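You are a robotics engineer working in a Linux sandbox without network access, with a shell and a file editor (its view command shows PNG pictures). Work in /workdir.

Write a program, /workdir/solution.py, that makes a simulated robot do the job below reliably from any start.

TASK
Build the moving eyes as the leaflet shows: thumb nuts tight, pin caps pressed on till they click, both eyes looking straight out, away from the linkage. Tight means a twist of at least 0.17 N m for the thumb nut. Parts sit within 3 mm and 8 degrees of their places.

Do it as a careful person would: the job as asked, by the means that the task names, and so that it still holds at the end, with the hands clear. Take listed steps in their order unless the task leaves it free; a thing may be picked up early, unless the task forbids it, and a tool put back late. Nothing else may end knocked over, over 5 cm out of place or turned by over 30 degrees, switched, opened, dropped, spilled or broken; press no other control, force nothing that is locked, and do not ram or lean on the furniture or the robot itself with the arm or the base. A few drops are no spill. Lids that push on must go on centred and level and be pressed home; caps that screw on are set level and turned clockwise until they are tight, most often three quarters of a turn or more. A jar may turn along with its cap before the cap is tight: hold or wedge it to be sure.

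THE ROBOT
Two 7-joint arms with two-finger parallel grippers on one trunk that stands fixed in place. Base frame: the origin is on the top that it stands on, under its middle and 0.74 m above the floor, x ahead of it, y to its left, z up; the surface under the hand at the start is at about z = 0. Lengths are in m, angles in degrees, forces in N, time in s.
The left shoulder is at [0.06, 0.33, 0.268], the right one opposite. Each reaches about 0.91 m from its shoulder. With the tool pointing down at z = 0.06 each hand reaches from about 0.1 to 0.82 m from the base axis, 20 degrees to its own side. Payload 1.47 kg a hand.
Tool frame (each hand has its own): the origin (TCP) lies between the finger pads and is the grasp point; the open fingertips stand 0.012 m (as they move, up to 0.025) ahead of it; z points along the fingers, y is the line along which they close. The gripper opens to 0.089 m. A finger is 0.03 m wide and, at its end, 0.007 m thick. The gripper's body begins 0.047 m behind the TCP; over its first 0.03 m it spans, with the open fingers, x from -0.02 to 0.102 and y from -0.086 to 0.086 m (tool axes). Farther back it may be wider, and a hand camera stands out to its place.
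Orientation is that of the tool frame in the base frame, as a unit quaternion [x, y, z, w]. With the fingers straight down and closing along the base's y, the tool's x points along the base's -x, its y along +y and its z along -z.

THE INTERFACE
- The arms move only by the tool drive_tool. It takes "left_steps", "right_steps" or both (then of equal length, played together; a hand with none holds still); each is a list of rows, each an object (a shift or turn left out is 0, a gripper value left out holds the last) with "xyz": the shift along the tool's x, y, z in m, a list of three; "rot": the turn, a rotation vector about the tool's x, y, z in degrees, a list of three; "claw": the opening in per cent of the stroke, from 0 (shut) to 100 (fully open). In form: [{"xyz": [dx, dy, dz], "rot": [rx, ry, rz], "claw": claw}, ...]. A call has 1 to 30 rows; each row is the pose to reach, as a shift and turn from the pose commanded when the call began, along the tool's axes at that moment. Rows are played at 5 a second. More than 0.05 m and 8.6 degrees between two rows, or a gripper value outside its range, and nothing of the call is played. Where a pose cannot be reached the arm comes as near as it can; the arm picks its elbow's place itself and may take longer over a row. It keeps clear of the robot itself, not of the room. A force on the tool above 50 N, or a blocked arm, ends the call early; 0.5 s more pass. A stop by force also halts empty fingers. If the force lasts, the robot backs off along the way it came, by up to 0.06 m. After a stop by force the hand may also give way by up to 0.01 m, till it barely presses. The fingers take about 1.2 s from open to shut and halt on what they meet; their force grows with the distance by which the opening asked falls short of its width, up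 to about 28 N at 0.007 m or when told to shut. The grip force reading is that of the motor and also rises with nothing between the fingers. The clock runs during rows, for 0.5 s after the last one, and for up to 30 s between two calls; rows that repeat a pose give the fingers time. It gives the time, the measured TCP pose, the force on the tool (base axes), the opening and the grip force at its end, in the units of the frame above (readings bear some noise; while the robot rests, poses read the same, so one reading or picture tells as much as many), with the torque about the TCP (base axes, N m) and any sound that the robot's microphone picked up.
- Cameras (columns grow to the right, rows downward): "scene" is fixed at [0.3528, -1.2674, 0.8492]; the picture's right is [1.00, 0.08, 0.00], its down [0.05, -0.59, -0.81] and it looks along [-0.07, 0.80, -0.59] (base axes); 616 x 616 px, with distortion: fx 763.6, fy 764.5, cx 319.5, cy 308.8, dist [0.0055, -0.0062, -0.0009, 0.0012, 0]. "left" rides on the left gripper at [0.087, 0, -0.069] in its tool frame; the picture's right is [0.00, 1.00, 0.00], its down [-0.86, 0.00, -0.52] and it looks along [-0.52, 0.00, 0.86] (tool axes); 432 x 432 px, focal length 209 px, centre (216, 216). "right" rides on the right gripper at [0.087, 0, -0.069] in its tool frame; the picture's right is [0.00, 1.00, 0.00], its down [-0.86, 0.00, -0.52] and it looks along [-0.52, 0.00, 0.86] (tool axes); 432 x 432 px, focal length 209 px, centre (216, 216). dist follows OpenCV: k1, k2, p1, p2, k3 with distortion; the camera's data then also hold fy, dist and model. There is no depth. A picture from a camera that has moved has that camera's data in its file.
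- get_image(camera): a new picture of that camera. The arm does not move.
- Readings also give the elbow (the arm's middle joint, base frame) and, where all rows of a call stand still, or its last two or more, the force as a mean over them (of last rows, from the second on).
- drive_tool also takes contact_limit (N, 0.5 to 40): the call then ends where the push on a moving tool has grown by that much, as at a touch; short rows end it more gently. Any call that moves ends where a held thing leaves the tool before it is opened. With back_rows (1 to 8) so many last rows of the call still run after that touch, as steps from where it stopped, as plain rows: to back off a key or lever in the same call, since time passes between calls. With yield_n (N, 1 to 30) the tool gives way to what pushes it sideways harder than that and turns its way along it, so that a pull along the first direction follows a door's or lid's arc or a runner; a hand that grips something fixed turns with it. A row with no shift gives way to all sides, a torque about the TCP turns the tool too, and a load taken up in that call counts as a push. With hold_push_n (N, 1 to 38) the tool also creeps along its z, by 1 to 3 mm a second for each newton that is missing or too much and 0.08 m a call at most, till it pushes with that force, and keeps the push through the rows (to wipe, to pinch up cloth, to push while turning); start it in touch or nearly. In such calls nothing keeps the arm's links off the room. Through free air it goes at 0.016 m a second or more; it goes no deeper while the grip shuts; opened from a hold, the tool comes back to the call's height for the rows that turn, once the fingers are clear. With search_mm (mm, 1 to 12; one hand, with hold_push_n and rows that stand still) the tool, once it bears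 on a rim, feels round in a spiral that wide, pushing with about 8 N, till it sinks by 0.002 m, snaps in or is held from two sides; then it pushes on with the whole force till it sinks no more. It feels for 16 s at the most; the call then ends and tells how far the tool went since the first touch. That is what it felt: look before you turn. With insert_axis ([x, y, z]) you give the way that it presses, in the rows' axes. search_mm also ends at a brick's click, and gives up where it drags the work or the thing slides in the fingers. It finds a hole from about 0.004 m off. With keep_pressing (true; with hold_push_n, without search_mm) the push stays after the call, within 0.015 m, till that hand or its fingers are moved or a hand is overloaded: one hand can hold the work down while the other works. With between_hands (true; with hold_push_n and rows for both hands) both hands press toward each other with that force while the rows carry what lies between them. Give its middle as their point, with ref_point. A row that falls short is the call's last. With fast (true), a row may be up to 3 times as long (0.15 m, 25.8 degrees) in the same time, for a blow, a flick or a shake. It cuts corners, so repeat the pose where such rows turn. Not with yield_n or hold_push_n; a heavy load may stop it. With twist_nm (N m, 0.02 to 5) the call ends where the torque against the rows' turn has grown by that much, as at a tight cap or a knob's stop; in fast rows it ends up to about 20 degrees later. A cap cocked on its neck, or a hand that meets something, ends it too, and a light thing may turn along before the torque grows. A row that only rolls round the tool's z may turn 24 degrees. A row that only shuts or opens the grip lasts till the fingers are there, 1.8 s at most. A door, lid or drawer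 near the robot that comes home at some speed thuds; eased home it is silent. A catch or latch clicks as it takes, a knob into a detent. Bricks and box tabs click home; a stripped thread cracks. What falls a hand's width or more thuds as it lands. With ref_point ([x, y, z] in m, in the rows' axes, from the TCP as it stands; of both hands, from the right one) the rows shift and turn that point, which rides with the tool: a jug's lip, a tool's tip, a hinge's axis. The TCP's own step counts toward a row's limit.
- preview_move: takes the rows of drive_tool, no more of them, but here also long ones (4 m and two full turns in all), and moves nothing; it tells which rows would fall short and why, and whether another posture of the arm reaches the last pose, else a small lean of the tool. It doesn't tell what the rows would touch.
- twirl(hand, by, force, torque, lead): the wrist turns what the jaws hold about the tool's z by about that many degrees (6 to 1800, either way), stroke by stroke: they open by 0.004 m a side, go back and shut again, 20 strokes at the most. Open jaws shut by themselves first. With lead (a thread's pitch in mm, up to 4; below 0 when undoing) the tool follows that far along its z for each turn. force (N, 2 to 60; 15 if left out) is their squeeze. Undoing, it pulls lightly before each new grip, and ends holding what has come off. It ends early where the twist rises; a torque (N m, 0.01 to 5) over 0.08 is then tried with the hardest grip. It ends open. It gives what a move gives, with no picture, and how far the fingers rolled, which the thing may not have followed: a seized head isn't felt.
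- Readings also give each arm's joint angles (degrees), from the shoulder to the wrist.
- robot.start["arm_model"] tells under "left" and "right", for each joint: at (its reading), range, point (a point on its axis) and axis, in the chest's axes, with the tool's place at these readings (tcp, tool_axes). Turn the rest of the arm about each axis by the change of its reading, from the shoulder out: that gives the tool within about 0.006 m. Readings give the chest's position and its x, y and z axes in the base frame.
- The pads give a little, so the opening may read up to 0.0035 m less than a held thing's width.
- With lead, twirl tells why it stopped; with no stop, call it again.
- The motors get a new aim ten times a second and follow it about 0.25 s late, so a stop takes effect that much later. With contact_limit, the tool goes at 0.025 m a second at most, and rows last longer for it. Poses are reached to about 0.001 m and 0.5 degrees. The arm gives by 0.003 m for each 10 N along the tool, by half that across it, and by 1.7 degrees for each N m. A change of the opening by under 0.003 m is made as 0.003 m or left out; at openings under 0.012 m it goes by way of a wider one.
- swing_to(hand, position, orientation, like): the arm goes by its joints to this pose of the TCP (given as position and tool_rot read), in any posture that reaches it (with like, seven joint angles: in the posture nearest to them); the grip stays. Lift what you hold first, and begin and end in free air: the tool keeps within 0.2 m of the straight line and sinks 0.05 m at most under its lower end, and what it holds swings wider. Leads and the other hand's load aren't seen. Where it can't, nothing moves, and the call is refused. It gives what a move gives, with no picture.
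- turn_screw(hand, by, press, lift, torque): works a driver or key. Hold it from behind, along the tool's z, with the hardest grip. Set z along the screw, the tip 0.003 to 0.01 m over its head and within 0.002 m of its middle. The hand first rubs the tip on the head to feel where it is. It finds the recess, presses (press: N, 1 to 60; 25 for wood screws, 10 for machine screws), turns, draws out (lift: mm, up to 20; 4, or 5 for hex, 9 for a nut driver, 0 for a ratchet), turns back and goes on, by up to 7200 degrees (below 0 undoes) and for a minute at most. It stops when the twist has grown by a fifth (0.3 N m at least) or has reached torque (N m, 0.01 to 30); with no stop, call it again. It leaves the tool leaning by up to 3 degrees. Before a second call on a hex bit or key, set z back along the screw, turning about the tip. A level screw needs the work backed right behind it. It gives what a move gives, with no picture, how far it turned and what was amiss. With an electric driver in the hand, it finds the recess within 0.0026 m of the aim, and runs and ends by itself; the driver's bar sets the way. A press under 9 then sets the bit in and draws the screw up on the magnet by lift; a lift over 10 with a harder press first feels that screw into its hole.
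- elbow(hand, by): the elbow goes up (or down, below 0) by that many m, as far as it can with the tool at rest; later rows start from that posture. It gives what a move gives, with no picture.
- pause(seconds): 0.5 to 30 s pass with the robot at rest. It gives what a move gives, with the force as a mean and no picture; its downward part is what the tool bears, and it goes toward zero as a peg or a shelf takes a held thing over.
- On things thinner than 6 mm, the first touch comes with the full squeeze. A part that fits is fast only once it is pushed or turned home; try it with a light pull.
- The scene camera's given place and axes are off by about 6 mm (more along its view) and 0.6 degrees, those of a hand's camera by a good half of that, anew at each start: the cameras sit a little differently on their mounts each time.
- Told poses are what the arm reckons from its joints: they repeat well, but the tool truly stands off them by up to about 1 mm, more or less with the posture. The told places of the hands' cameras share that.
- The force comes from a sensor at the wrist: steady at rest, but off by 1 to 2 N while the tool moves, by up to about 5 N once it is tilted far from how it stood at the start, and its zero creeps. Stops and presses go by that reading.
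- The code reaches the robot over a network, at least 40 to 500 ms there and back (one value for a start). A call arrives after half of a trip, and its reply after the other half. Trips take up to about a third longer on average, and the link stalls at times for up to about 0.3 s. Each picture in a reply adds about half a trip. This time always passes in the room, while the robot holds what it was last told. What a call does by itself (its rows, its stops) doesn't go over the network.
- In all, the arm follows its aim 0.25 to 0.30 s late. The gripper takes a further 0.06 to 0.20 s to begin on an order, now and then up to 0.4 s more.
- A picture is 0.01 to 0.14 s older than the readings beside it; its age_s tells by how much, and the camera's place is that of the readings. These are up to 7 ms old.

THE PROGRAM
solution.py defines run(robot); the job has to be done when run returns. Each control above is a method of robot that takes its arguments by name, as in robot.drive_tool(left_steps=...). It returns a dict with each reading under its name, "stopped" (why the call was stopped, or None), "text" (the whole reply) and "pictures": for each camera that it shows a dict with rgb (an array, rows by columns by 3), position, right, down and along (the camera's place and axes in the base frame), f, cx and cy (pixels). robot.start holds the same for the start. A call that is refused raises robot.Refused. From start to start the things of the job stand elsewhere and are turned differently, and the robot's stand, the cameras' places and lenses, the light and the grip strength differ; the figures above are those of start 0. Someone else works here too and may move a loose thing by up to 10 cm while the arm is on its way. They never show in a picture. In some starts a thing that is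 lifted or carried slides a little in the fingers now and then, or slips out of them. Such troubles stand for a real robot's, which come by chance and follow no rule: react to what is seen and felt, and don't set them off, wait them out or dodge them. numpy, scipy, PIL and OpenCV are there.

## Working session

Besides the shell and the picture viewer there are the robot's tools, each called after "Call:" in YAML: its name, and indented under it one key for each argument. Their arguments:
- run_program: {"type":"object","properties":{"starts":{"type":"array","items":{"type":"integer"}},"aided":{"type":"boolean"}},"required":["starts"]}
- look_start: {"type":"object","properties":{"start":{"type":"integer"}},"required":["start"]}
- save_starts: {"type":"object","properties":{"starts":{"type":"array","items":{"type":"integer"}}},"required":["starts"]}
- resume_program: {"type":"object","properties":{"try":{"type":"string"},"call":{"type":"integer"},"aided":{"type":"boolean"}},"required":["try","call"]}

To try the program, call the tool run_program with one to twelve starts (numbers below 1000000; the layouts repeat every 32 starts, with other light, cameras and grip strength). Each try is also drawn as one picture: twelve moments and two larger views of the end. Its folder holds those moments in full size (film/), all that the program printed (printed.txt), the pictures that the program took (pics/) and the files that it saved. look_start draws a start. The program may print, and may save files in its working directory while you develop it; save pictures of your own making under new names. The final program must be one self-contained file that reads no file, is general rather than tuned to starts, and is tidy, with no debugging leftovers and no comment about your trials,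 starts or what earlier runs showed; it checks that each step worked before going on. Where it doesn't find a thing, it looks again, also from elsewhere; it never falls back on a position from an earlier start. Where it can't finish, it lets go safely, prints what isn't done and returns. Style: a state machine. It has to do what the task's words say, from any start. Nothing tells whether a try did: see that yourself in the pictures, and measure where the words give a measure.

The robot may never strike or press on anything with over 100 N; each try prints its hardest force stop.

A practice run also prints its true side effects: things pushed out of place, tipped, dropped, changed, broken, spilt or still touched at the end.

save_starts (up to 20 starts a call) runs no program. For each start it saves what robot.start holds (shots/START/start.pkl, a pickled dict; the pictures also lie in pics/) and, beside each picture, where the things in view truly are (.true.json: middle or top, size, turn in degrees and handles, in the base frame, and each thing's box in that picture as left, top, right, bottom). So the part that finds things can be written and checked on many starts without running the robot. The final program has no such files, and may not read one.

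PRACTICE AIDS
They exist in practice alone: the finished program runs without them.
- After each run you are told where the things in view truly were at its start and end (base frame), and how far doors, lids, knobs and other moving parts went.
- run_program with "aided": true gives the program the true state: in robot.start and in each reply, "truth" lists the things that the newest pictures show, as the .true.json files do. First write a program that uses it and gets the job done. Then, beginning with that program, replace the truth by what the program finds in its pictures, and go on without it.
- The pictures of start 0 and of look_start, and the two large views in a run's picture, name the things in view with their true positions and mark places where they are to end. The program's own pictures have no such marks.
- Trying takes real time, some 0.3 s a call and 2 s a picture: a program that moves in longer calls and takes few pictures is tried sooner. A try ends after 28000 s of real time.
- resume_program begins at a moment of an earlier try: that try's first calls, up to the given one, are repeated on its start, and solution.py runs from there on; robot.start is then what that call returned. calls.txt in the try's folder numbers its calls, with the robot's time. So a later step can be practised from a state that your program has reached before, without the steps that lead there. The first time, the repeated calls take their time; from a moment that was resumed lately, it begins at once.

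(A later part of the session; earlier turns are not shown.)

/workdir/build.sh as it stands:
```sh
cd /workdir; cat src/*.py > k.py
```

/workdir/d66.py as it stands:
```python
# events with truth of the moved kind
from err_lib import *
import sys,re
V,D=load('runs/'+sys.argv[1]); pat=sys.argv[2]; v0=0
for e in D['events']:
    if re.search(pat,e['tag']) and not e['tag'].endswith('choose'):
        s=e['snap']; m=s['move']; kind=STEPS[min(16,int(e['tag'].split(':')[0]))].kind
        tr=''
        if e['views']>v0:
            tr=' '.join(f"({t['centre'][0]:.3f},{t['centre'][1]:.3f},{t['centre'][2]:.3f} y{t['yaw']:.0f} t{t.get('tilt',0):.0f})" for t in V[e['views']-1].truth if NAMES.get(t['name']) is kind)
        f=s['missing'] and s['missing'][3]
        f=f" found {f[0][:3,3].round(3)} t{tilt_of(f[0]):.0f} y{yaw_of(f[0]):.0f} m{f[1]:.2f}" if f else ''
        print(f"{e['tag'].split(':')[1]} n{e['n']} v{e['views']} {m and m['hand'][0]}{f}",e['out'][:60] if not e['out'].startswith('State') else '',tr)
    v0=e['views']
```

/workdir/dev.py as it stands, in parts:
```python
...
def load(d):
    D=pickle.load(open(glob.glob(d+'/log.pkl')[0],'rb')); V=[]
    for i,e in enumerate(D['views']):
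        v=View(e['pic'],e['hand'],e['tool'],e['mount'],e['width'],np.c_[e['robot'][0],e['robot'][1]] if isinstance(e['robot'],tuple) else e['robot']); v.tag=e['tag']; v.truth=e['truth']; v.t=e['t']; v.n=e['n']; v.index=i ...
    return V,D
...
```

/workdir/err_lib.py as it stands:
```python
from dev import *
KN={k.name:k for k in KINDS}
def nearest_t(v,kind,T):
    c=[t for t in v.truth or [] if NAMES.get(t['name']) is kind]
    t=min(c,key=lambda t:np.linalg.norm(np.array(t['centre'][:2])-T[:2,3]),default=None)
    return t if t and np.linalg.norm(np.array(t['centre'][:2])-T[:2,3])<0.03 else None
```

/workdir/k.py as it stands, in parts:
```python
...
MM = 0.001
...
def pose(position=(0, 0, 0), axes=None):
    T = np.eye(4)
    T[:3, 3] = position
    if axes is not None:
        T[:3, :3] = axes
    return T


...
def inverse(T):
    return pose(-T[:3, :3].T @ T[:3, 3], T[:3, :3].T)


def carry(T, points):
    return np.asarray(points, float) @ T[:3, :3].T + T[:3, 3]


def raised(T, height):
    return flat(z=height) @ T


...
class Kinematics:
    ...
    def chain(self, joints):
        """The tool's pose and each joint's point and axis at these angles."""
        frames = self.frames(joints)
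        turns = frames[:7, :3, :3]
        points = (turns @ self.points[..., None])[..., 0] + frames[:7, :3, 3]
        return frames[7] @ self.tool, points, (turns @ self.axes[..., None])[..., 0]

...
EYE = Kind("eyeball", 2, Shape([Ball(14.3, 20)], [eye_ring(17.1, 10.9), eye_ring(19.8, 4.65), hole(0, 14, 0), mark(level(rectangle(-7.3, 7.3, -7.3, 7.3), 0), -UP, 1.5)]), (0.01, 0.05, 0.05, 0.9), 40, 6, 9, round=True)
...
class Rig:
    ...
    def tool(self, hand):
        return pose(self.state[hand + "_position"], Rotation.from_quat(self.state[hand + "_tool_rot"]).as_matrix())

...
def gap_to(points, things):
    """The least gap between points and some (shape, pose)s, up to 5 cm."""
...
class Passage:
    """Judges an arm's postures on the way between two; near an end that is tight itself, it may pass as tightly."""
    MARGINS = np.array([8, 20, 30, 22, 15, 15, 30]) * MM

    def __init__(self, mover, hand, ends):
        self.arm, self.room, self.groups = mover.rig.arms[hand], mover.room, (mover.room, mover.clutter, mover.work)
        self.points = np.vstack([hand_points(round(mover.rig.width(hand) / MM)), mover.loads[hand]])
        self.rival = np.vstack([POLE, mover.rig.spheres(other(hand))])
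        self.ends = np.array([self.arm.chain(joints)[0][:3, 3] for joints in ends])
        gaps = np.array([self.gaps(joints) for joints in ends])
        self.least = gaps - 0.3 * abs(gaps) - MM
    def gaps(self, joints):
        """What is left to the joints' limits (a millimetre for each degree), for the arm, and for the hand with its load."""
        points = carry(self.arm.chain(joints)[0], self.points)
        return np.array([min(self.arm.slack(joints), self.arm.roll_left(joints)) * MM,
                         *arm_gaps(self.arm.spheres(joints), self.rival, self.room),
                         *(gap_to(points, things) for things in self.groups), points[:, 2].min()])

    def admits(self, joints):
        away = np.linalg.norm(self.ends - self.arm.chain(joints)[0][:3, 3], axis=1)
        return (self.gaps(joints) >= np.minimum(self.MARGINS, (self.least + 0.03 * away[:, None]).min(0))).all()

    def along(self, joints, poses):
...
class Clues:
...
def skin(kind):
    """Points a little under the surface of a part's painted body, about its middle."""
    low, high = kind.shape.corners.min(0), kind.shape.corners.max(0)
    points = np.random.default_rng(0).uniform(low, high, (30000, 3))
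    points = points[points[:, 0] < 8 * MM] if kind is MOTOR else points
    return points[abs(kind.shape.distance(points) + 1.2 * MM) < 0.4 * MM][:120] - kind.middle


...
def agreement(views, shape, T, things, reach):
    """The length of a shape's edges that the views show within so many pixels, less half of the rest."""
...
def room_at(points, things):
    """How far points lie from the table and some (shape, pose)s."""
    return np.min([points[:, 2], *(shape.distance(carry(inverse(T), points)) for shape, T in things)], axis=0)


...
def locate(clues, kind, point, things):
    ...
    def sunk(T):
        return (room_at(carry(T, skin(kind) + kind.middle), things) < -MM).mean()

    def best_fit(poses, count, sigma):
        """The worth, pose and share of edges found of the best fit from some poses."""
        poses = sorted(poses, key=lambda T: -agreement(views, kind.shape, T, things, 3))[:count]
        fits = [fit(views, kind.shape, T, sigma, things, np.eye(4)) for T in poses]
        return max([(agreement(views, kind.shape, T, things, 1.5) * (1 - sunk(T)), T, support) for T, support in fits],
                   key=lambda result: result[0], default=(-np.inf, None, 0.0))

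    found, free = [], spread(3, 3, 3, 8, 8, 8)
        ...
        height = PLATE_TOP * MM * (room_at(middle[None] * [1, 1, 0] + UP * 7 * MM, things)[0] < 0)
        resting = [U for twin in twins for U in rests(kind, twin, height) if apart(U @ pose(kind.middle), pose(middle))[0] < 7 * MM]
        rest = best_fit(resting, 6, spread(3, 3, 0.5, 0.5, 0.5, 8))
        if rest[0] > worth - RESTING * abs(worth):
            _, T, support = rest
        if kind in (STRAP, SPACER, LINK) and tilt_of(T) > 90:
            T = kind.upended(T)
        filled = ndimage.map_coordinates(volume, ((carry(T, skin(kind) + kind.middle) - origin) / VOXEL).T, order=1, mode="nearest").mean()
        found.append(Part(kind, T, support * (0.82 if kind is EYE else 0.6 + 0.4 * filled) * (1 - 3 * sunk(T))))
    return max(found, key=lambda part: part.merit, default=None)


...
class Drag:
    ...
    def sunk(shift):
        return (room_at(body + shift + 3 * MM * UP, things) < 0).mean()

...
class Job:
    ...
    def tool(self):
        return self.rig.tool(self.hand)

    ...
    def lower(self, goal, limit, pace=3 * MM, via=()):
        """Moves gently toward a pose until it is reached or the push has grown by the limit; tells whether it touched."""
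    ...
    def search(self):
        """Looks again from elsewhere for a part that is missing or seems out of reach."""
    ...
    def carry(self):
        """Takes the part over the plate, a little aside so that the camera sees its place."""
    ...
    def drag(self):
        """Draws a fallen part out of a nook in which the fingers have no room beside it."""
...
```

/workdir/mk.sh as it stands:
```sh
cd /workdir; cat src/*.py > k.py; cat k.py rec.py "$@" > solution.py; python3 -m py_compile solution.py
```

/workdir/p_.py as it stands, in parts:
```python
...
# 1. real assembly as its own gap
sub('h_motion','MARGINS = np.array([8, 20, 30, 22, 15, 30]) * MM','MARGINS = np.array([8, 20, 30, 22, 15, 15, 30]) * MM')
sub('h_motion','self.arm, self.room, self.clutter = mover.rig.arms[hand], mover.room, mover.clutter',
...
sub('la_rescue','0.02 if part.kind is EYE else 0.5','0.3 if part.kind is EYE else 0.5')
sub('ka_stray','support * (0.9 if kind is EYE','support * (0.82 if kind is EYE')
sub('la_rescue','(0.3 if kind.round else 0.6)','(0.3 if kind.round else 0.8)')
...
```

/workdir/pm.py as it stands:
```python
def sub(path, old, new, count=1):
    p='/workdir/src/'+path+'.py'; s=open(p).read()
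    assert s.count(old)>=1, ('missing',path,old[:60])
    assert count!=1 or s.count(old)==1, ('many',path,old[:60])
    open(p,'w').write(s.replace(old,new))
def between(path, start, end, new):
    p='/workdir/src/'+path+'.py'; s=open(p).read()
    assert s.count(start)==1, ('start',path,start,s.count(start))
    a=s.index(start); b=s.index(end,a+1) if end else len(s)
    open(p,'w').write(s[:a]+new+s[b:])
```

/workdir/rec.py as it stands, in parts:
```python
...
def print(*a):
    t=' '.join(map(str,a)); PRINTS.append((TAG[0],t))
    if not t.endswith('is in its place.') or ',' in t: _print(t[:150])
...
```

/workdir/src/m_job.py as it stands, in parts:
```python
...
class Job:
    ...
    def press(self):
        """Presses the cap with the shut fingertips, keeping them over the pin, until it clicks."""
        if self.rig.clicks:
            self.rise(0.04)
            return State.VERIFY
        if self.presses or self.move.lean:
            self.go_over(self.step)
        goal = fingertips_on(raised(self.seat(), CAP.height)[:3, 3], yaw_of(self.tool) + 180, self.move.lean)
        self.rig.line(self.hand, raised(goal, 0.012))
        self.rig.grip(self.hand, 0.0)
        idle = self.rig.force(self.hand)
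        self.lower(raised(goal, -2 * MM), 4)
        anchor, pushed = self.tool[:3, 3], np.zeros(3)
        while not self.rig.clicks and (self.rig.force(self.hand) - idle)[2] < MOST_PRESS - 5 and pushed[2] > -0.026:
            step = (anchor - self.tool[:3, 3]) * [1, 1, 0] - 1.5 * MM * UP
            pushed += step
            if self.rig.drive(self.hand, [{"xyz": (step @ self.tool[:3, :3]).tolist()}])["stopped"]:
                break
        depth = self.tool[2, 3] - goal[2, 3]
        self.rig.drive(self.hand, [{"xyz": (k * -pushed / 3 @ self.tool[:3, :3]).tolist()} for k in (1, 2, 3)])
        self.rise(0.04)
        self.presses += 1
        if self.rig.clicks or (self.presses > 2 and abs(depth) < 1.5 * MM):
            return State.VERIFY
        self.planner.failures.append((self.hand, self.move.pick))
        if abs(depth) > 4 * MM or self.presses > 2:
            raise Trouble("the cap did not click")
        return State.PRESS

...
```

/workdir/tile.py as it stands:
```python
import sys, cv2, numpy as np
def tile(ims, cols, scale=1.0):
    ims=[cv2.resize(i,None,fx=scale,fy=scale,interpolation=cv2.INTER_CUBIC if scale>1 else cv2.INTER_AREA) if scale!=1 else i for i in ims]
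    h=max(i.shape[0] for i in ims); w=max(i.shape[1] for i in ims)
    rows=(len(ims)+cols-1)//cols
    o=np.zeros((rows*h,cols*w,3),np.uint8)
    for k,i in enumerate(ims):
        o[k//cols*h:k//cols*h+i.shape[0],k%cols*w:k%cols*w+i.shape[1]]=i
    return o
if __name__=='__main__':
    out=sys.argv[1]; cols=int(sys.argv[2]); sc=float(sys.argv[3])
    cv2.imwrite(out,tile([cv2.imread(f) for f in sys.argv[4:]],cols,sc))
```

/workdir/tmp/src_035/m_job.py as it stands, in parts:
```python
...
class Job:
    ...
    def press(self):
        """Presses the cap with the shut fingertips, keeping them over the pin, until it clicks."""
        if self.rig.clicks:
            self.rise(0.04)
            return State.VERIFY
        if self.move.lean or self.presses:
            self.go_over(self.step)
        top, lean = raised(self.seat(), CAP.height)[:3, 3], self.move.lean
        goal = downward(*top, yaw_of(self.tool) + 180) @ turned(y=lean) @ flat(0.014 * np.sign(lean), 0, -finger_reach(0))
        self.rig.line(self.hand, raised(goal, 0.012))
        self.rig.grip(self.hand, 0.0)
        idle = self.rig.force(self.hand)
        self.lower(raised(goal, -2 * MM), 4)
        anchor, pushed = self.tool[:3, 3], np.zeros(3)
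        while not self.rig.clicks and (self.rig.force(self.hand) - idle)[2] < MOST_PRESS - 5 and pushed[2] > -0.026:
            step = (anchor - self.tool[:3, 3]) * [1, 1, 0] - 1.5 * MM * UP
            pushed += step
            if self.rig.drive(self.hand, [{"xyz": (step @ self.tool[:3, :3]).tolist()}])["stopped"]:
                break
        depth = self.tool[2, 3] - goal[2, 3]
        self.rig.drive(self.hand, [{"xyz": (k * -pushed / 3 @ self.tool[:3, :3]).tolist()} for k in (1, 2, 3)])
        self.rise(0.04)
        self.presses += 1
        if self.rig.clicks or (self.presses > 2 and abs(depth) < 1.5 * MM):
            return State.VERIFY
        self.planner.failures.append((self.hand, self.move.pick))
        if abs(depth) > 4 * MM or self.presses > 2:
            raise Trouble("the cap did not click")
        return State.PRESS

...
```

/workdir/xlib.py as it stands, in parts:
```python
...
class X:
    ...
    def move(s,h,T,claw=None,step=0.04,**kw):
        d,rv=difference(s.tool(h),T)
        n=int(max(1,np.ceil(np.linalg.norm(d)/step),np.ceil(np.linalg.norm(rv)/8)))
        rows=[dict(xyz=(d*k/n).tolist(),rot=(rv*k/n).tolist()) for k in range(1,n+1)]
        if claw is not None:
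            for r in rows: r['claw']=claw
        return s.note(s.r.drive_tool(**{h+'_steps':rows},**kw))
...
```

Call:
resume_program:
  try: "runs/035_start35"
  call: 1169
  aided: true

```text
start 35: the program crashed; ended at 2487 s after 21 calls; force stops 0; side effects: none; picture: runs/036_start35/film.png
truly, at the start (base frame, m): eye drive plate middle [0.35, -0.144, 0.024], turned -45.0 degrees; white spacer middle [0.189, 0.087, 0.009], turned -19.0 degrees; blue eye lever middle [0.35, 0.235, 0.013], turned -12.0 degrees; eyeball middle [0.091, -0.113, 0.017], turned -4.0 degrees; white spacer middle [0.199, -0.156, 0.009], turned 161.0 degrees; blue eye lever middle [0.209, -0.025, 0.013], turned -141.0 degrees; eyeball middle [0.378, 0.012, 0.017], turned 47.0 degrees; gear motor middle [0.313, -0.365, 0.017], turned -49.0 degrees; motor strap middle [0.19, -0.268, 0.004], turned 133.0 degrees; orange crank wheel middle [0.61, -0.295, 0.014], turned -54.0 degrees; red tie bar middle [0.151, -0.078, 0.012], turned -64.0 degrees; green link middle [0.542, -0.123, 0.004], turned 147.0 degrees; thumb nut middle [0.57, -0.219, 0.007], turned -101.0 degrees; thumb nut middle [0.477, -0.234, 0.007], turned 102.0 degrees; pin cap middle [0.269, 0.001, 0.007], turned -174.0 degrees; pin cap middle [0.247, 0.187, 0.007], turned 173.0 degrees
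truly, at the end (base frame, m): eye drive plate middle [0.347, -0.146, 0.024], turned -47.0 degrees; white spacer middle [0.312, -0.191, 0.018], turned -65.0 degrees; blue eye lever middle [0.327, -0.175, 0.04], turned 44.0 degrees; eyeball middle [0.257, -0.133, 0.054], turned -47.0 degrees; white spacer middle [0.256, -0.132, 0.018], turned -179.0 degrees; blue eye lever middle [0.273, -0.117, 0.04], turned 43.0 degrees; eyeball middle [0.281, -0.161, 0.027], turned 97.0 degrees; gear motor middle [0.417, -0.165, 0.025], turned -47.0 degrees; motor strap middle [0.434, -0.181, 0.035], turned 43.0 degrees; orange crank wheel middle [0.401, -0.147, 0.047], turned -47.0 degrees; red tie bar middle [0.316, -0.131, 0.049], turned -47.0 degrees; green link middle [0.353, -0.143, 0.049], turned -18.0 degrees; thumb nut middle [0.412, -0.203, 0.045], turned -110.0 degrees; thumb nut middle [0.456, -0.161, 0.045], turned -133.0 degrees; pin cap middle [0.344, -0.16, 0.052], turned 161.0 degrees; pin cap middle [0.391, -0.156, 0.06], turned 122.0 degrees
real 60s robot 2487s calls 21 pics 3
Traceback (most recent call last):
  File "solution.py", line 3068, in run
    JOB[0]=Job(p); JOB[0].run()
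                   ~~~~~~~~~~^^
  File "solution.py", line 2353, in run
    state = getattr(self, state.name.lower())()
  File "solution.py", line 3057, in g
    finally: EVENTS.append(dict(tag=TAG[0],out=str(out),n0=n0,n=self.rig.robot.n,real=_time.time()-t0,cpu=_time.process_time()-c0,t=self.rig.state['t'],views=len(LOG),snap=_snap(self)))
                                                                                                                                                                            ~~~~~^^^^^^
  File "solution.py", line 3036, in _snap
    move=m and dict(kind=m.part.kind.name,pose=m.part.pose.copy(),hand=m.hand,**{a:getattr(m,a,None) for a in ('hold','turn','lean','seat_turn')},pick=m.pick,spot=m.spot,score=m.score),
                                                                                                                                                       ^^^^^^
AttributeError: 'Drag' object has no attribute 'pick'
```

```bash
cd /workdir && sed -i "s/for a in ('hold','turn','lean','seat_turn')},pick=m.pick,spot=m.spot,score=m.score)/for a in ('hold','turn','lean','seat_turn','pick','spot')},score=m.score)/" rec.py && python3 - <<'E'
from pm import *
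sub('m_job','if self.move.lean or self.presses:','if self.presses or self.move.lean:')
E
python3 mkres.py 035_start35 1169; grep -n "def drag" -A 20 src/m_job.py
```

```text
16:recover []
644:    def drag(self):
645-        """Draws a fallen part out of a nook in which the fingers have no room beside it."""
646-        part = self.missing.found
647-        self.missing, self.doubtful = Hunt(self.bench, part.kind, part.pose[:3, 3]), bool(self.bench.fitted)
648-        self.tries += 2
649-        drag = plan_drag(self.planner, part)
650-        if drag is None:
651-            raise Trouble(f"the fallen {part.kind.name} is out of reach")
652-        self.move = drag
653-        self.travel(self.hand, raised(drag.first, APPROACH), drag.first, drag.last)
654-        self.rig.grip(self.hand, 0.0)
655-        self.rig.line(self.hand, raised(drag.first, 0.015))
656-        self.planner.failures.append((self.hand, drag.first))
657-        if self.lower(raised(drag.first, -6 * MM), 4, MM):
658-            self.lower(raised(drag.last, self.tool[2, 3] - drag.last[2, 3]), 15)
659-        self.rise(APPROACH)
660-        return State.CHOOSE
661-
662-    def resume(self):
663-        """Goes back to a nut or cap that is on its pin but may not be home."""
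664-        height = self.missing.found.pose[2, 3] - self.step.z * MM
```

Call:
resume_program:
  try: "runs/035_start35"
  call: 1169
  aided: true

```text
start 35: the program ran to its end; ended at 3099 s after 296 calls; force stops 0; side effects: none; picture: runs/037_start35/film.png
truly, at the start (base frame, m): eye drive plate middle [0.35, -0.144, 0.024], turned -45.0 degrees; white spacer middle [0.189, 0.087, 0.009], turned -19.0 degrees; blue eye lever middle [0.35, 0.235, 0.013], turned -12.0 degrees; eyeball middle [0.091, -0.113, 0.017], turned -4.0 degrees; white spacer middle [0.199, -0.156, 0.009], turned 161.0 degrees; blue eye lever middle [0.209, -0.025, 0.013], turned -141.0 degrees; eyeball middle [0.378, 0.012, 0.017], turned 47.0 degrees; gear motor middle [0.313, -0.365, 0.017], turned -49.0 degrees; motor strap middle [0.19, -0.268, 0.004], turned 133.0 degrees; orange crank wheel middle [0.61, -0.295, 0.014], turned -54.0 degrees; red tie bar middle [0.151, -0.078, 0.012], turned -64.0 degrees; green link middle [0.542, -0.123, 0.004], turned 147.0 degrees; thumb nut middle [0.57, -0.219, 0.007], turned -101.0 degrees; thumb nut middle [0.477, -0.234, 0.007], turned 102.0 degrees; pin cap middle [0.269, 0.001, 0.007], turned -174.0 degrees; pin cap middle [0.247, 0.187, 0.007], turned 173.0 degrees
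truly, at the end (base frame, m): eye drive plate middle [0.347, -0.146, 0.024], turned -47.0 degrees; white spacer middle [0.312, -0.191, 0.018], turned -65.0 degrees; blue eye lever middle [0.327, -0.175, 0.04], turned 44.0 degrees; eyeball middle [0.257, -0.133, 0.054], turned -47.0 degrees; white spacer middle [0.256, -0.132, 0.018], turned -179.0 degrees; blue eye lever middle [0.273, -0.117, 0.04], turned 43.0 degrees; eyeball middle [0.311, -0.191, 0.054], turned -47.0 degrees; gear motor middle [0.417, -0.165, 0.025], turned -47.0 degrees; motor strap middle [0.434, -0.181, 0.035], turned 43.0 degrees; orange crank wheel middle [0.401, -0.147, 0.047], turned -47.0 degrees; red tie bar middle [0.316, -0.131, 0.049], turned -47.0 degrees; green link middle [0.354, -0.144, 0.049], turned -18.0 degrees; thumb nut middle [0.412, -0.203, 0.045], turned -110.0 degrees; thumb nut middle [0.456, -0.161, 0.045], turned -133.0 degrees; pin cap middle [0.344, -0.16, 0.052], turned 161.0 degrees; pin cap middle [0.391, -0.156, 0.06], turned 122.0 degrees
The first eye is no longer seen in its place.
The moving eyes are built.
real 722s robot 3099s calls 296 pics 55
```

```bash
cd /workdir; python3 d66.py 037_start35 '^1[567]:' | cut -c1-190; python3 mkres.py 035_start48 169 2
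```

```text
hunt n12 v3 None found [ 0.298 -0.175  0.032] t100 y-148 m0.58  (0.257,-0.133,0.054 y-47 t0) (0.288,-0.162,0.029 y59 t102)
rescue n12 v3 None found [ 0.298 -0.175  0.032] t100 y-148 m0.58  
drag n20 v3 l  
hunt n33 v6 l found [ 0.294 -0.179  0.032] t97 y-146 m0.60  (0.257,-0.133,0.054 y-47 t0) (0.285,-0.166,0.028 y74 t102)
rescue n33 v6 l found [ 0.294 -0.179  0.032] t97 y-146 m0.60  
drag n41 v6 l  
hunt n52 v9 l found [ 0.264 -0.173  0.041] t142 y-11 m0.62  (0.256,-0.132,0.054 y-47 t0) (0.260,-0.163,0.027 y169 t144)
rescue n65 v9 r  
set_down n74 v10 r  (0.177,-0.028,0.017 y-35 t0) (0.249,0.077,0.017 y163 t180)
hunt n88 v13 r found [0.25  0.077 0.034] t180 y-107 m0.68  (0.177,-0.028,0.017 y-35 t0) (0.249,0.077,0.017 y163 t180)
rescue n95 v13 r  
set_down n101 v14 r  (0.177,-0.028,0.017 y-35 t0) (0.238,0.071,0.019 y-160 t102)
hunt n112 v17 r found [0.226 0.08  0.022] t98 y-120 m0.71  (0.177,-0.028,0.017 y-35 t0) (0.238,0.071,0.019 y-160 t102)
rescue n119 v17 r  
set_down n129 v18 r  (0.177,-0.028,0.017 y-35 t0) (0.318,0.252,0.017 y-2 t0)
hunt n148 v21 r  (0.177,-0.028,0.017 y-35 t0) (0.318,0.252,0.017 y-2 t0)
inspect n160 v24 r  (0.177,-0.028,0.017 y-35 t0) (0.318,0.252,0.017 y-2 t0)
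hunt n171 v27 r  (0.177,-0.028,0.017 y-35 t0) (0.318,0.252,0.017 y-2 t0)
hunt n182 v30 r  (0.177,-0.028,0.017 y-35 t0) (0.318,0.252,0.017 y-2 t0)
hunt n193 v33 r found [ 0.435 -0.134  0.066] t70 y117 m0.35  (0.177,-0.028,0.017 y-35 t0) (0.318,0.252,0.017 y-2 t0)
hunt n207 v36 r found [ 0.435 -0.134  0.066] t70 y117 m0.35  (0.177,-0.028,0.017 y-35 t0) (0.318,0.252,0.017 y-2 t0)
hunt n212 v37 r found [ 0.435 -0.134  0.066] t70 y117 m0.35  (0.177,-0.028,0.017 y-35 t0) (0.318,0.252,0.017 y-2 t0)
hunt n216 v38 r found [ 0.435 -0.134  0.066] t70 y117 m0.35  (0.177,-0.028,0.017 y-35 t0) (0.318,0.252,0.017 y-2 t0)
hunt n220 v39 r found [ 0.435 -0.134  0.066] t70 y117 m0.35  (0.177,-0.028,0.017 y-35 t0) (0.318,0.252,0.017 y-2 t0)
hunt n220 v39 r  
inspect n232 v42 r  (0.177,-0.028,0.017 y-35 t0) (0.318,0.252,0.017 y-2 t0)
approach n241 v43 l  (0.177,-0.028,0.017 y-35 t0) (0.318,0.252,0.017 y-2 t0)
grasp n246 v44 l  (0.177,-0.028,0.017 y-35 t0) (0.318,0.252,0.017 y-2 t0)
carry n249 v45 l  (0.239,-0.115,0.099 y-47 t0) (0.318,0.252,0.017 y-2 t0)
aim n252 v46 l  (0.256,-0.133,0.067 y-48 t1) (0.318,0.252,0.017 y-2 t0)
insert n253 v46 l  
release n255 v46 l  
verify n256 v47 l  (0.257,-0.133,0.054 y-47 t0) (0.318,0.252,0.017 y-2 t0)
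approach n263 v48 l  (0.257,-0.133,0.054 y-47 t0) (0.318,0.252,0.017 y-2 t0)
grasp n268 v49 l  (0.257,-0.133,0.054 y-47 t0) (0.318,0.252,0.017 y-2 t0)
carry n275 v50 l  (0.257,-0.133,0.054 y-47 t0) (0.292,-0.173,0.104 y-46 t0)
aim n278 v51 l  (0.257,-0.133,0.054 y-47 t0) (0.311,-0.191,0.067 y-48 t0)
insert n279 v51 l  
release n281 v51 l  
verify n282 v52 l  (0.257,-0.133,0.054 y-47 t0) (0.311,-0.191,0.054 y-47 t0)
inspect n293 v55 l  (0.257,-0.133,0.054 y-47 t0) (0.311,-0.191,0.054 y-47 t0)
retire n296 v55 l  
2:recover ['first nut', 'second nut']
```

Call:
resume_program:
  try: "runs/035_start48"
  call: 169
  aided: true

```text
start 48: the program ran to its end; ended at 1367 s after 493 calls; force stops 0; side effects: none; picture: runs/038_start48/film.png
truly, at the start (base frame, m): eye drive plate middle [0.272, -0.274, 0.024], turned -134.0 degrees; white spacer middle [0.099, 0.108, 0.009], turned -140.0 degrees; blue eye lever middle [0.274, -0.081, 0.013], turned 19.0 degrees; eyeball middle [0.169, -0.009, 0.017], turned 13.0 degrees; white spacer middle [0.28, 0.129, 0.009], turned -92.0 degrees; blue eye lever middle [0.249, 0.176, 0.013], turned 29.0 degrees; eyeball middle [0.231, 0.037, 0.017], turned 126.0 degrees; gear motor middle [0.372, -0.45, 0.017], turned -153.0 degrees; motor strap middle [0.621, -0.252, 0.004], turned -134.0 degrees; orange crank wheel middle [0.443, -0.106, 0.014], turned 7.0 degrees; red tie bar middle [0.17, -0.137, 0.012], turned 120.0 degrees; green link middle [0.359, -0.023, 0.004], turned -133.0 degrees; thumb nut middle [0.52, -0.25, 0.007], turned 94.0 degrees; thumb nut middle [0.34, -0.134, 0.007], turned -2.0 degrees; pin cap middle [0.217, -0.047, 0.007], turned 104.0 degrees; pin cap middle [0.36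, 0.208, 0.007], turned -145.0 degrees
truly, at the end (base frame, m): eye drive plate middle [0.271, -0.274, 0.024], turned -134.0 degrees; white spacer middle [0.099, 0.108, 0.009], turned -140.0 degrees; blue eye lever middle [0.274, -0.081, 0.013], turned 19.0 degrees; eyeball middle [0.169, -0.009, 0.017], turned 13.0 degrees; white spacer middle [0.28, 0.129, 0.009], turned -92.0 degrees; blue eye lever middle [0.249, 0.176, 0.013], turned 29.0 degrees; eyeball middle [0.231, 0.037, 0.017], turned 126.0 degrees; gear motor middle [0.256, -0.345, 0.026], turned -134.0 degrees; motor strap middle [0.239, -0.362, 0.035], turned -44.0 degrees; orange crank wheel middle [0.443, -0.106, 0.014], turned 7.0 degrees; red tie bar middle [0.17, -0.137, 0.012], turned 120.0 degrees; green link middle [0.359, -0.023, 0.004], turned -133.0 degrees; thumb nut middle [0.217, -0.341, 0.046], turned 161.0 degrees; pin cap middle [0.217, -0.047, 0.007], turned 104.0 degrees
Not done: second nut, first spacer, second spacer, first lever, second lever, crank, tie bar, link, first lever's cap, second lever's cap, tie bar's c
real 1076s robot 1367s calls 487 pics 63
```

```bash
cd /workdir; python3 d66.py 038_start48 '^[23]:' | cut -c1-170 | head -40; python3 - <<'E'
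from dev import *
D=pickle.load(open('runs/037_start35/log.pkl','rb'))
np.set_printoptions(precision=1,suppress=True)
P=inverse(D['events'][0]['snap']['plate'])
for n,name,k,o,tag in D['calls']:
    if re.search('drag|rescue',tag) and n<75 or 65<n<70:
        h='left' if any('left' in a or b=='left' for a,b in k.items() if isinstance(b,(str,list))) else 'right'
        if h+'_position' not in o: continue
        T=P@pose(o[h+'_position'],Rotation.from_quat(o[h+'_tool_rot']).as_matrix())
        print(n,tag[3:],name[:5],h[0],T[:3,3]*1e3,'z',T[:3,2].round(2),'y',T[:3,1].round(2),'F',np.array(o[h+'_ft_force']),f"w{o[h+'_grip_width']*1e3:.0f}",(o.get('stopped') or '')[:40])
for e in D['events'][:14]:
    m=e['snap']['missing']
    if m and m[3]: print(e['tag'],carry(P@m[3][0],EYE.shape.solids[0].centre)*1e3)
E
```

```text
hunt n19 v3 None found [ 0.244 -0.314  0.006] t2 y180 m0.57  (0.520,-0.250,0.007 y94 t0) (0.243,-0.315,0.016 y-135 t180)
rescue n19 v3 None found [ 0.244 -0.314  0.006] t2 y180 m0.57  
drag n32 v3 l  
hunt n51 v6 l found [ 0.242 -0.315  0.022] t180 y-60 m0.72  (0.520,-0.250,0.007 y94 t0) (0.242,-0.314,0.016 y-135 t180)
rescue n51 v6 l found [ 0.242 -0.315  0.022] t180 y-60 m0.72  
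drag n58 v6 l  
hunt n79 v9 l found [ 0.241 -0.314  0.023] t178 y-180 m0.68  (0.520,-0.250,0.007 y94 t0) (0.241,-0.314,0.016 y-135 t180)
rescue n79 v9 l found [ 0.241 -0.314  0.023] t178 y-180 m0.68  
drag n90 v9 l  
hunt n105 v12 l found [ 0.24  -0.314  0.006] t4 y180 m0.57  (0.520,-0.250,0.007 y94 t0) (0.240,-0.313,0.016 y-135 t180)
rescue n105 v12 l found [ 0.24  -0.314  0.006] t4 y180 m0.57  
drag n122 v12 r  
hunt n142 v15 r found [ 0.24  -0.313  0.005] t2 y-180 m0.55  (0.520,-0.250,0.007 y94 t0) (0.239,-0.313,0.016 y-135 t180)
rescue n142 v15 r found [ 0.24  -0.313  0.005] t2 y-180 m0.55  
drag n156 v15 l  
hunt n176 v18 l found [ 0.237 -0.313  0.022] t180 y150 m0.72  (0.520,-0.250,0.007 y94 t0) (0.237,-0.313,0.016 y-135 t180)
rescue n176 v18 l found [ 0.237 -0.313  0.022] t180 y150 m0.72  
drag n191 v18 r  
hunt n214 v21 r found [ 0.238 -0.313  0.023] t179 y0 m0.74  (0.520,-0.250,0.007 y94 t0) (0.237,-0.313,0.016 y-135 t180)
rescue n214 v21 r found [ 0.238 -0.313  0.023] t179 y0 m0.74  
drag n231 v21 r  
hunt n252 v24 r found [ 0.238 -0.312  0.005] t1 y-180 m0.57  (0.520,-0.250,0.007 y94 t0) (0.237,-0.313,0.016 y-135 t180)
rescue n252 v24 r found [ 0.238 -0.312  0.005] t1 y-180 m0.57  
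drag n259 v24 l  
hunt n278 v27 l found [ 0.236 -0.312  0.023] t178 y0 m0.72  (0.520,-0.250,0.007 y94 t0) (0.236,-0.312,0.016 y-135 t180)
rescue n297 v27 r  
set_down n309 v28 r  (0.520,-0.250,0.007 y94 t0) (0.407,-0.524,0.007 y127 t180)
hunt n322 v31 r found [ 0.408 -0.524  0.013] t180 y0 m0.73  (0.520,-0.250,0.007 y94 t0) (0.407,-0.524,0.007 y127 t180)
rescue n330 v31 r  
set_down n336 v32 r  (0.520,-0.250,0.007 y94 t0) (0.400,-0.533,0.013 y-172 t90)
hunt n348 v35 r found [ 0.402 -0.54   0.013] t90 y9 m0.68  (0.520,-0.250,0.007 y94 t0) (0.400,-0.533,0.013 y-172 t90)
rescue n356 v35 r  
set_down n366 v36 r  (0.520,-0.250,0.007 y94 t0) (0.439,-0.588,0.007 y69 t0)
hunt n384 v39 r  (0.520,-0.250,0.007 y94 t0) (0.439,-0.588,0.007 y69 t0)
inspect n397 v42 r  (0.520,-0.250,0.007 y94 t0) (0.439,-0.588,0.007 y69 t0)
approach n408 v43 l  (0.520,-0.250,0.007 y94 t0) (0.439,-0.588,0.007 y69 t0)
grasp n413 v44 l  (0.520,-0.250,0.007 y94 t0) (0.439,-0.588,0.007 y69 t0)
set_down n420 v45 l  (0.460,-0.190,0.007 y-10 t0) (0.439,-0.588,0.007 y69 t0)
approach n425 v46 l  (0.460,-0.190,0.007 y-10 t0) (0.439,-0.588,0.007 y69 t0)
grasp n430 v47 l  (0.460,-0.190,0.007 y-10 t0) (0.439,-0.588,0.007 y69 t0)Traceback (most recent call last):
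  File "<stdin>", line 6, in <module>
NameError: name 're' is not defined. Did you forget to import 're'?
```

```bash
cd /workdir && cat > d72.py <<'E'
from dev import *
import re,sys
D=pickle.load(open('runs/'+sys.argv[1]+'/log.pkl','rb')); a,b=int(sys.argv[2]),int(sys.argv[3])
np.set_printoptions(precision=1,suppress=True)
for n,name,k,o,tag in D['calls']:
    if a<=n<=b and name!='preview_move':
        P=inverse([e for e in D['events'] if e['n']>=n and e['snap']][0]['snap']['plate'])
        h='left' if any('left' in x or (isinstance(y,str) and y=='left') for x,y in k.items()) else 'right'
        if h+'_position' not in o: continue
        T=P@pose(o[h+'_position'],Rotation.from_quat(o[h+'_tool_rot']).as_matrix())
        print(n,tag.split(':')[1],name[:5],h[0],T[:3,3]*1e3,'z',T[:3,2],'y',T[:3,1],'F',P[:3,:3]@np.array(o[h+'_ft_force']),f"w{o[h+'_grip_width']*1e3:.0f}",(o.get('stopped') or '')[:30])
E
python3 d72.py 037_start35 16 20; python3 d72.py 037_start35 37 41; python3 d72.py 037_start35 61 68; python3 d72.py 038_start48 28 32;python3 d72.py 038_start48 55 58; python3 d72.py 038_start48 87 90
```

```text
16 drag drive l [-28.6 -40.9 148.6] z [-0. -0. -1.] y [ 1.  -0.1 -0. ] F [0.1 0.4 0.1] w0 
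17 drag drive l [-28.8 -40.8  89.1] z [ 0.  0. -1.] y [ 1.  -0.1  0. ] F [0.1 0.4 0.1] w0 
18 drag drive l [-27.8 -41.5  73.2] z [ 0.  0. -1.] y [ 1.  -0.1  0. ] F [-0.   0.3  1.1] w0 stopped in row 21 (left hand):
19 drag drive l [-31.6 -92.6  73. ] z [ 0.  0. -1.] y [ 1.  -0.1  0. ] F [ 0.1  0.6 -0.1] w0 
20 drag drive l [-32.2 -92.4 148.3] z [ 0.  0. -1.] y [ 1.  -0.1  0. ] F [0.1 0.3 0.1] w0 
37 drag drive l [-28.5 -45.8 149.4] z [ 0.  0. -1.] y [-1.   0.1 -0. ] F [ 0.1  0.3 -0.1] w0 
38 drag drive l [-29.  -45.6  88.8] z [-0. -0. -1.] y [-1.   0.1  0. ] F [ 0.2  0.2 -0. ] w0 
39 drag drive l [-28.  -45.4  72.2] z [-0.  0. -1.] y [-1.   0.1  0. ] F [0.1 0.3 0.9] w0 stopped in row 21 (left hand):
40 drag drive l [-32. -98.  73.] z [ 0. -0. -1.] y [-1.   0.1 -0. ] F [0.5 0.7 2.7] w0 
41 drag drive l [-32.3 -97.3 147.2] z [ 0.  0. -1.] y [-1.   0.1 -0. ] F [ 0.1  0.4 -0.1] w0 
61 rescue drive r [-55.5 -71.7 124.1] z [ 0.2 -0.1 -1. ] y [ 0.3  0.9 -0. ] F [-0.3  0.6  0.9] w48 
62 rescue drive r [-49.5 -75.2  88.9] z [ 0.2 -0.1 -1. ] y [0.3 0.9 0. ] F [-0.7  0.6  0.9] w48 
63 rescue drive r [-41.9 -76.4  49.5] z [ 0.2 -0.1 -1. ] y [0.3 0.9 0. ] F [-0.4  0.6  1.1] w48 
64 rescue drive r [-42.  -76.2  49.7] z [ 0.2 -0.1 -1. ] y [0.3 0.9 0. ] F [-0.4  0.4  1.2] w39 
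65 rescue drive r [-44.1 -75.5  88.8] z [ 0.2 -0.1 -1. ] y [0.3 0.9 0. ] F [-0.4  0.6  0.6] w39 
66 set_down drive r [-43.8 -75.4 108.7] z [ 0.2 -0.1 -1. ] y [0.3 0.9 0. ] F [-0.4  0.7  0.7] w39 
67 set_down swing r [-136.7  -24.4  105. ] z [-0.4 -0.  -0.9] y [ 0.3  1.  -0.1] F [-0.1  0.2  0.6] w39 
68 set_down swing r [-181.9   64.3  108.3] z [-0.6  0.2 -0.7] y [0.3 0.9 0. ] F [-0.6  0.4  0.7] w39 
28 drag drive l [ 48.8   6.8 119.4] z [ 0.  0. -1.] y [-0.1  1.   0. ] F [ 0.9 -0.4 -0.4] w0 
29 drag drive l [49.8  6.6 59.2] z [ 0.  0. -1.] y [-0.1  1.   0. ] F [ 0.7 -0.7 -0.4] w0 
30 drag drive l [49.9  7.  46.5] z [-0. -0. -1.] y [-0.1  1.  -0. ] F [ 0.5 -0.8  0.5] w0 stopped in row 17 (left hand):
31 drag drive l [ 50.7 -18.5  46.3] z [-0. -0. -1.] y [-0.1  1.  -0. ] F [ 0.7 -0.3 -0.2] w0 
32 drag drive l [ 50.8 -18.8 121.9] z [-0. -0. -1.] y [-0.1  1.  -0. ] F [ 0.7 -0.6 -0.3] w0 
55 drag drive l [48.9  5.9 61.7] z [ 0. -0. -1.] y [ 0.4 -0.9  0. ] F [ 0.6 -0.5 -0.4] w0 
56 drag drive l [48.8  6.8 46.8] z [-0.  0. -1.] y [ 0.4 -0.9 -0. ] F [ 0.6 -0.7  1. ] w0 stopped in row 19 (left hand):
57 drag drive l [ 58.9 -17.3  46.7] z [ 0.  0. -1.] y [ 0.4 -0.9 -0. ] F [ 0.7 -0.3 -0.3] w0 
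58 drag drive l [ 58.3 -16.8 122.1] z [ 0.  0. -1.] y [ 0.4 -0.9 -0. ] F [ 1.  -0.7  0.1] w0 
87 drag drive l [49.5  5.4 62.5] z [-0.  0. -1.] y [-1.  -0.1  0. ] F [ 0.6 -0.4 -0.6] w0 
88 drag drive l [50.   6.3 46.3] z [-0. -0. -1.] y [-1.  -0.1  0. ] F [ 0.5 -1.2  0.5] w0 stopped in row 20 (left hand):
89 drag drive l [ 51.7 -20.7  46.6] z [ 0. -0. -1.] y [-1.  -0.1 -0. ] F [ 0.8 -0.5 -0.5] w0 
90 drag drive l [ 52.  -20.3 121.7] z [ 0. -0. -1.] y [-1.  -0.1 -0. ] F [ 1.  -0.6 -0.4] w0 
```

```bash
cd /workdir && python3 - <<'E'
from pm import *
sub('h_motion','MARGINS = np.array([8, 20, 30, 22, 15, 15, 30]) * MM','MARGINS = np.array([8, 20, 30, 30, 22, 15, 15]) * MM')
sub('h_motion','*(gap_to(points, things) for things in self.groups), points[:, 2].min()])','points[:, 2].min(), *(gap_to(points, things) for things in self.groups)])')
sub('h_motion','''        away = np.linalg.norm(self.ends - self.arm.chain(joints)[0][:3, 3], axis=1)
        return (self.gaps(joints) >= np.minimum(self.MARGINS, (self.least + 0.03 * away[:, None]).min(0))).all()
''','''        """Whether a posture keeps the margins; from the assembly, a tight end is left and reached upright only."""
        away = self.ends - self.arm.chain(joints)[0][:3, 3]
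        least = self.least + 0.03 * np.linalg.norm(away, axis=1)[:, None]
        least[:, -1] += 0.5 * np.linalg.norm(away[:, :2], axis=1)
        return (self.gaps(joints) >= np.minimum(self.MARGINS, least.min(0))).all()
''')
sub('m_job','''            self.lower(raised(drag.last, self.tool[2, 3] - drag.last[2, 3]), 15)
''','''            pressing = raised(self.tool, -2 * MM)
            self.lower(raised(drag.last, pressing[2, 3] - drag.last[2, 3]), 20, via=[pressing])
''')
sub('ka_stray','''        return max([(agreement(views, kind.shape, T, things, 1.5) * (1 - sunk(T)), T, support) for T, support in fits],
                   key=lambda result: result[0], default=(-np.inf, None, 0.0))
''','''        worths = [agreement(views, kind.shape, T, things, 1.5) for T, _ in fits]
        return max([(worth - abs(worth) * sunk(T), T, support) for worth, (T, support) in zip(worths, fits)],
                   key=lambda result: result[0], default=(-np.inf, None, 0.0))
''')
sub('ka_stray','''        return (room_at(carry(T, skin(kind) + kind.middle), things) < -MM).mean()
''','''        """A penalty for lying within what is solid."""
        return 3 * (room_at(carry(T, skin(kind) + kind.middle), things) < -MM).mean()
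''')
sub('ka_stray','(1 - 3 * sunk(T))','(1 - sunk(T))')
E
sh build.sh; cat d67.py | head -30 | cut -c1-200; python3 d67.py runs/037_start35 runs/038_start48 | tail -3; python3 d68.py v2 2>&1 | cut -c1-400; python3 mkres.py 035_start48 169 2
```

```text
# builds the locate benchmark: hunts whose point is near a true part of the kind
from d27 import *
from dev import load,NAMES
import glob,os
os.makedirs('tmp/loc',exist_ok=True); n=0
for d in sys.argv[1:]:
    V,D=load(d); v0=0; prev=None; seen=collections.Counter()
    for e in D['events']:
        if e['tag'].endswith(':hunt') and e['views']-v0>=2 and prev['missing']:
            views=V[v0:min(e['views'],v0+3)]; kind=KN[prev['missing'][0]]; s=e['snap']
            ex=s['missing'][2] if s['missing'] else None
            if ex is not None and len(ex)==len(prev['missing'][2]): prev=s; v0=e['views']; continue
            ts=[t for v in views for t in v.truth if NAMES.get(t['name']) is kind]
            fitted=[(s['plate']@T)[:3,3] for k,T in prev['fitted'].items() if [x for x in STEPS if x.name==k][0].kind is kind]
            sound=[T[:3,3] for nme,T,_,_ in prev['loose'] if nme==kind.name]
            ts=[t for t in ts if all(np.linalg.norm(np.array(t['centre'][:2])-f[:2])>0.008 for f in fitted)]
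            if ex is None:
                # the point is where the lines of sight meet
                A=np.zeros((2,2));bb=np.zeros(2)
                for v in views:
                    u=unit(v.tool[:2,0]);M=np.eye(2)-np.outer(u,u);A+=M;bb+=M@v.tool[:2,3]
                point=np.r_[np.linalg.lstsq(A,bb,rcond=1e-3)[0],0.004]
            else: point=ex[-1]
            t=min(ts,key=lambda t:np.linalg.norm(np.array(t['centre'][:2])-point[:2]),default=None)
            if t and abs(np.array(t['centre'][:2])-point[:2]).max()>0.075: t=None
            key=(e['tag'],t and tuple(np.round(t['centre'],2))); seen[key]+=1
            if seen[key]<=2:
                loose=[x for x in s['loose'] if x[0]!=kind.name or t is None or np.linalg.norm(x[1][:2,3]-t['centre'][:2])>0.03]
                pickle.dump(dict(run=d,tag=e['tag'],views=[D['views'][v.index] for v in views],kind=kind.name,point=point,truth=t,snap={**s,'loose':loose,'fitted':prev['fitted']},extra=D['extra'],star
        prev=e['snap']; v0=e['views']
14
present 97 good 89 good&sure 86 bad&sure 2 time 7.9
028_start0_138    pin cap     z61 t0    -> m0.25 d73.5 t90
028_start0_194    pin cap     z61 t0    -> m0.31 d48.6 t130
028_start20_173   eyeball     z26 t0    -> m0.46 d3.0 t59
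028_start20_176   eyeball     z26 t0    -> m0.47 d2.9 t108
035_start33_146   pin cap     z16 t180  -> m0.40 d1.3 t90
035_start33_149   pin cap     z16 t180  -> m0.32 d162.1 t71
035_start33_202   pin cap     z8 t134  -> m0.63 d1.3 t60
035_start36_102   spacer      z18 t0    -> m0.46 d1.9 t0
035_start36_111   spacer      z18 t0    -> m0.45 d0.8 t0
035_start36_118   spacer      z9 t0    -> m0.47 d1.7 t0
035_start36_329   eyeball     z20 t62   -> m0.61 d1.3 t80
absent [('8_start20_202', 'eyeba', np.float64(0.48)), ('8_start20_214', 'eyeba', np.float64(0.35)), ('8_start29_26', 'gear ', np.float64(0.55)), ('5_start33_240', 'eyeba', np.float64(0.39)), ('5_start35_190', 'eyeba', np.float64(0.33)), ('5_start35_193', 'eyeba', np.float64(0.34)), ('5_start35_241', 'eyeba', np.float64(0.41)), ('5_start35_248', 'eyeba', np.float64(0.37)), ('5_start36_225', 'eyeba'
2:recover ['first nut', 'second nut']
```

Call:
resume_program:
  try: "runs/035_start48"
  call: 169
  aided: true

```text
start 48: the program ran to its end; ended at 660 s after 160 calls; force stops 0; side effects: none; picture: runs/039_start48/film.png
truly, at the start (base frame, m): eye drive plate middle [0.272, -0.274, 0.024], turned -134.0 degrees; white spacer middle [0.099, 0.108, 0.009], turned -140.0 degrees; blue eye lever middle [0.274, -0.081, 0.013], turned 19.0 degrees; eyeball middle [0.169, -0.009, 0.017], turned 13.0 degrees; white spacer middle [0.28, 0.129, 0.009], turned -92.0 degrees; blue eye lever middle [0.249, 0.176, 0.013], turned 29.0 degrees; eyeball middle [0.231, 0.037, 0.017], turned 126.0 degrees; gear motor middle [0.372, -0.45, 0.017], turned -153.0 degrees; motor strap middle [0.621, -0.252, 0.004], turned -134.0 degrees; orange crank wheel middle [0.443, -0.106, 0.014], turned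 7.0 degrees; red tie bar middle [0.17, -0.137, 0.012], turned 120.0 degrees; green link middle [0.359, -0.023, 0.004], turned -133.0 degrees; thumb nut middle [0.52, -0.25, 0.007], turned 94.0 degrees; thumb nut middle [0.34, -0.134, 0.007], turned -2.0 degrees; pin cap middle [0.217, -0.047, 0.007], turned 104.0 degrees; pin cap middle [0.36, 0.208, 0.007], turned -145.0 degrees
truly, at the end (base frame, m): eye drive plate middle [0.27, -0.272, 0.024], turned -135.0 degrees; white spacer middle [0.099, 0.108, 0.009], turned -140.0 degrees; blue eye lever middle [0.274, -0.081, 0.013], turned 19.0 degrees; eyeball middle [0.169, -0.009, 0.017], turned 13.0 degrees; white spacer middle [0.28, 0.129, 0.009], turned -92.0 degrees; blue eye lever middle [0.249, 0.176, 0.013], turned 29.0 degrees; eyeball middle [0.231, 0.037, 0.017], turned 126.0 degrees; gear motor middle [0.253, -0.343, 0.026], turned -135.0 degrees; motor strap middle [0.237, -0.359, 0.035], turned -45.0 degrees; orange crank wheel middle [0.443, -0.106, 0.014], turned 7.0 degrees; red tie bar middle [0.17, -0.137, 0.012], turned 120.0 degrees; green link middle [0.359, -0.023, 0.004], turned -133.0 degrees; thumb nut middle [0.215, -0.338, 0.046], turned 128.0 degrees; pin cap middle [0.217, -0.047, 0.007], turned 104.0 degrees
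Not done: second nut, first spacer, second spacer, first lever, second lever, crank, tie bar, link, first lever's cap, second lever's cap, tie bar's c
real 368s robot 660s calls 160 pics 31
```

```bash
cd /workdir; python3 d66.py 039_start48 '^[23]:' | cut -c1-150 | head -14; python3 d72.py 039_start48 29 32; python3 mkres.py 035_start33 1264
```

```text
hunt n19 v3 None found [ 0.244 -0.314  0.006] t3 y-180 m0.59  (0.243,-0.315,0.016 y-135 t180)
rescue n19 v3 None found [ 0.244 -0.314  0.006] t3 y-180 m0.59  
drag n32 v3 l  
hunt n52 v6 l found [ 0.227 -0.302  0.023] t179 y179 m0.64  (0.227,-0.302,0.016 y-134 t180)
rescue n61 v6 l  
set_down n69 v7 l  (0.520,-0.250,0.007 y94 t0) (0.434,-0.168,0.007 y-56 t0)
hunt n81 v10 l  (0.520,-0.250,0.007 y94 t0) (0.434,-0.168,0.007 y-56 t0)
inspect n93 v13 l  (0.520,-0.250,0.007 y94 t0) (0.434,-0.168,0.007 y-56 t0)
approach n98 v14 l  (0.520,-0.250,0.007 y94 t0) (0.434,-0.168,0.007 y-56 t0)
grasp n103 v15 l  (0.520,-0.250,0.007 y94 t0) (0.434,-0.168,0.007 y-56 t0)
carry n107 v16 l  (0.200,-0.324,0.070 y-86 t1)
aim n110 v17 l  (0.219,-0.341,0.057 y-86 t1)
insert n112 v17 l  
run_down n151 v30 l  (0.215,-0.338,0.046 y128 t0)
29 drag drive l [49.2  6.9 59.2] z [ 0. -0. -1.] y [-0.1  1.  -0. ] F [ 0.6 -0.5 -0.6] w0 
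30 drag drive l [50.   7.3 46.6] z [-0. -0. -1.] y [-0.1  1.  -0. ] F [ 1.  -0.4  0.2] w0 stopped in row 17 (left hand):
31 drag drive l [ 50.8 -18.9  46.6] z [ 0.  0. -1.] y [-0.1  1.   0. ] F [-0.1  0.1  3.9] w0 
32 drag drive l [ 51.1 -19.6 120.1] z [ 0. -0. -1.] y [-0.1  1.  -0. ] F [ 0.6 -0.5 -0.4] w0 
16:recover []
```

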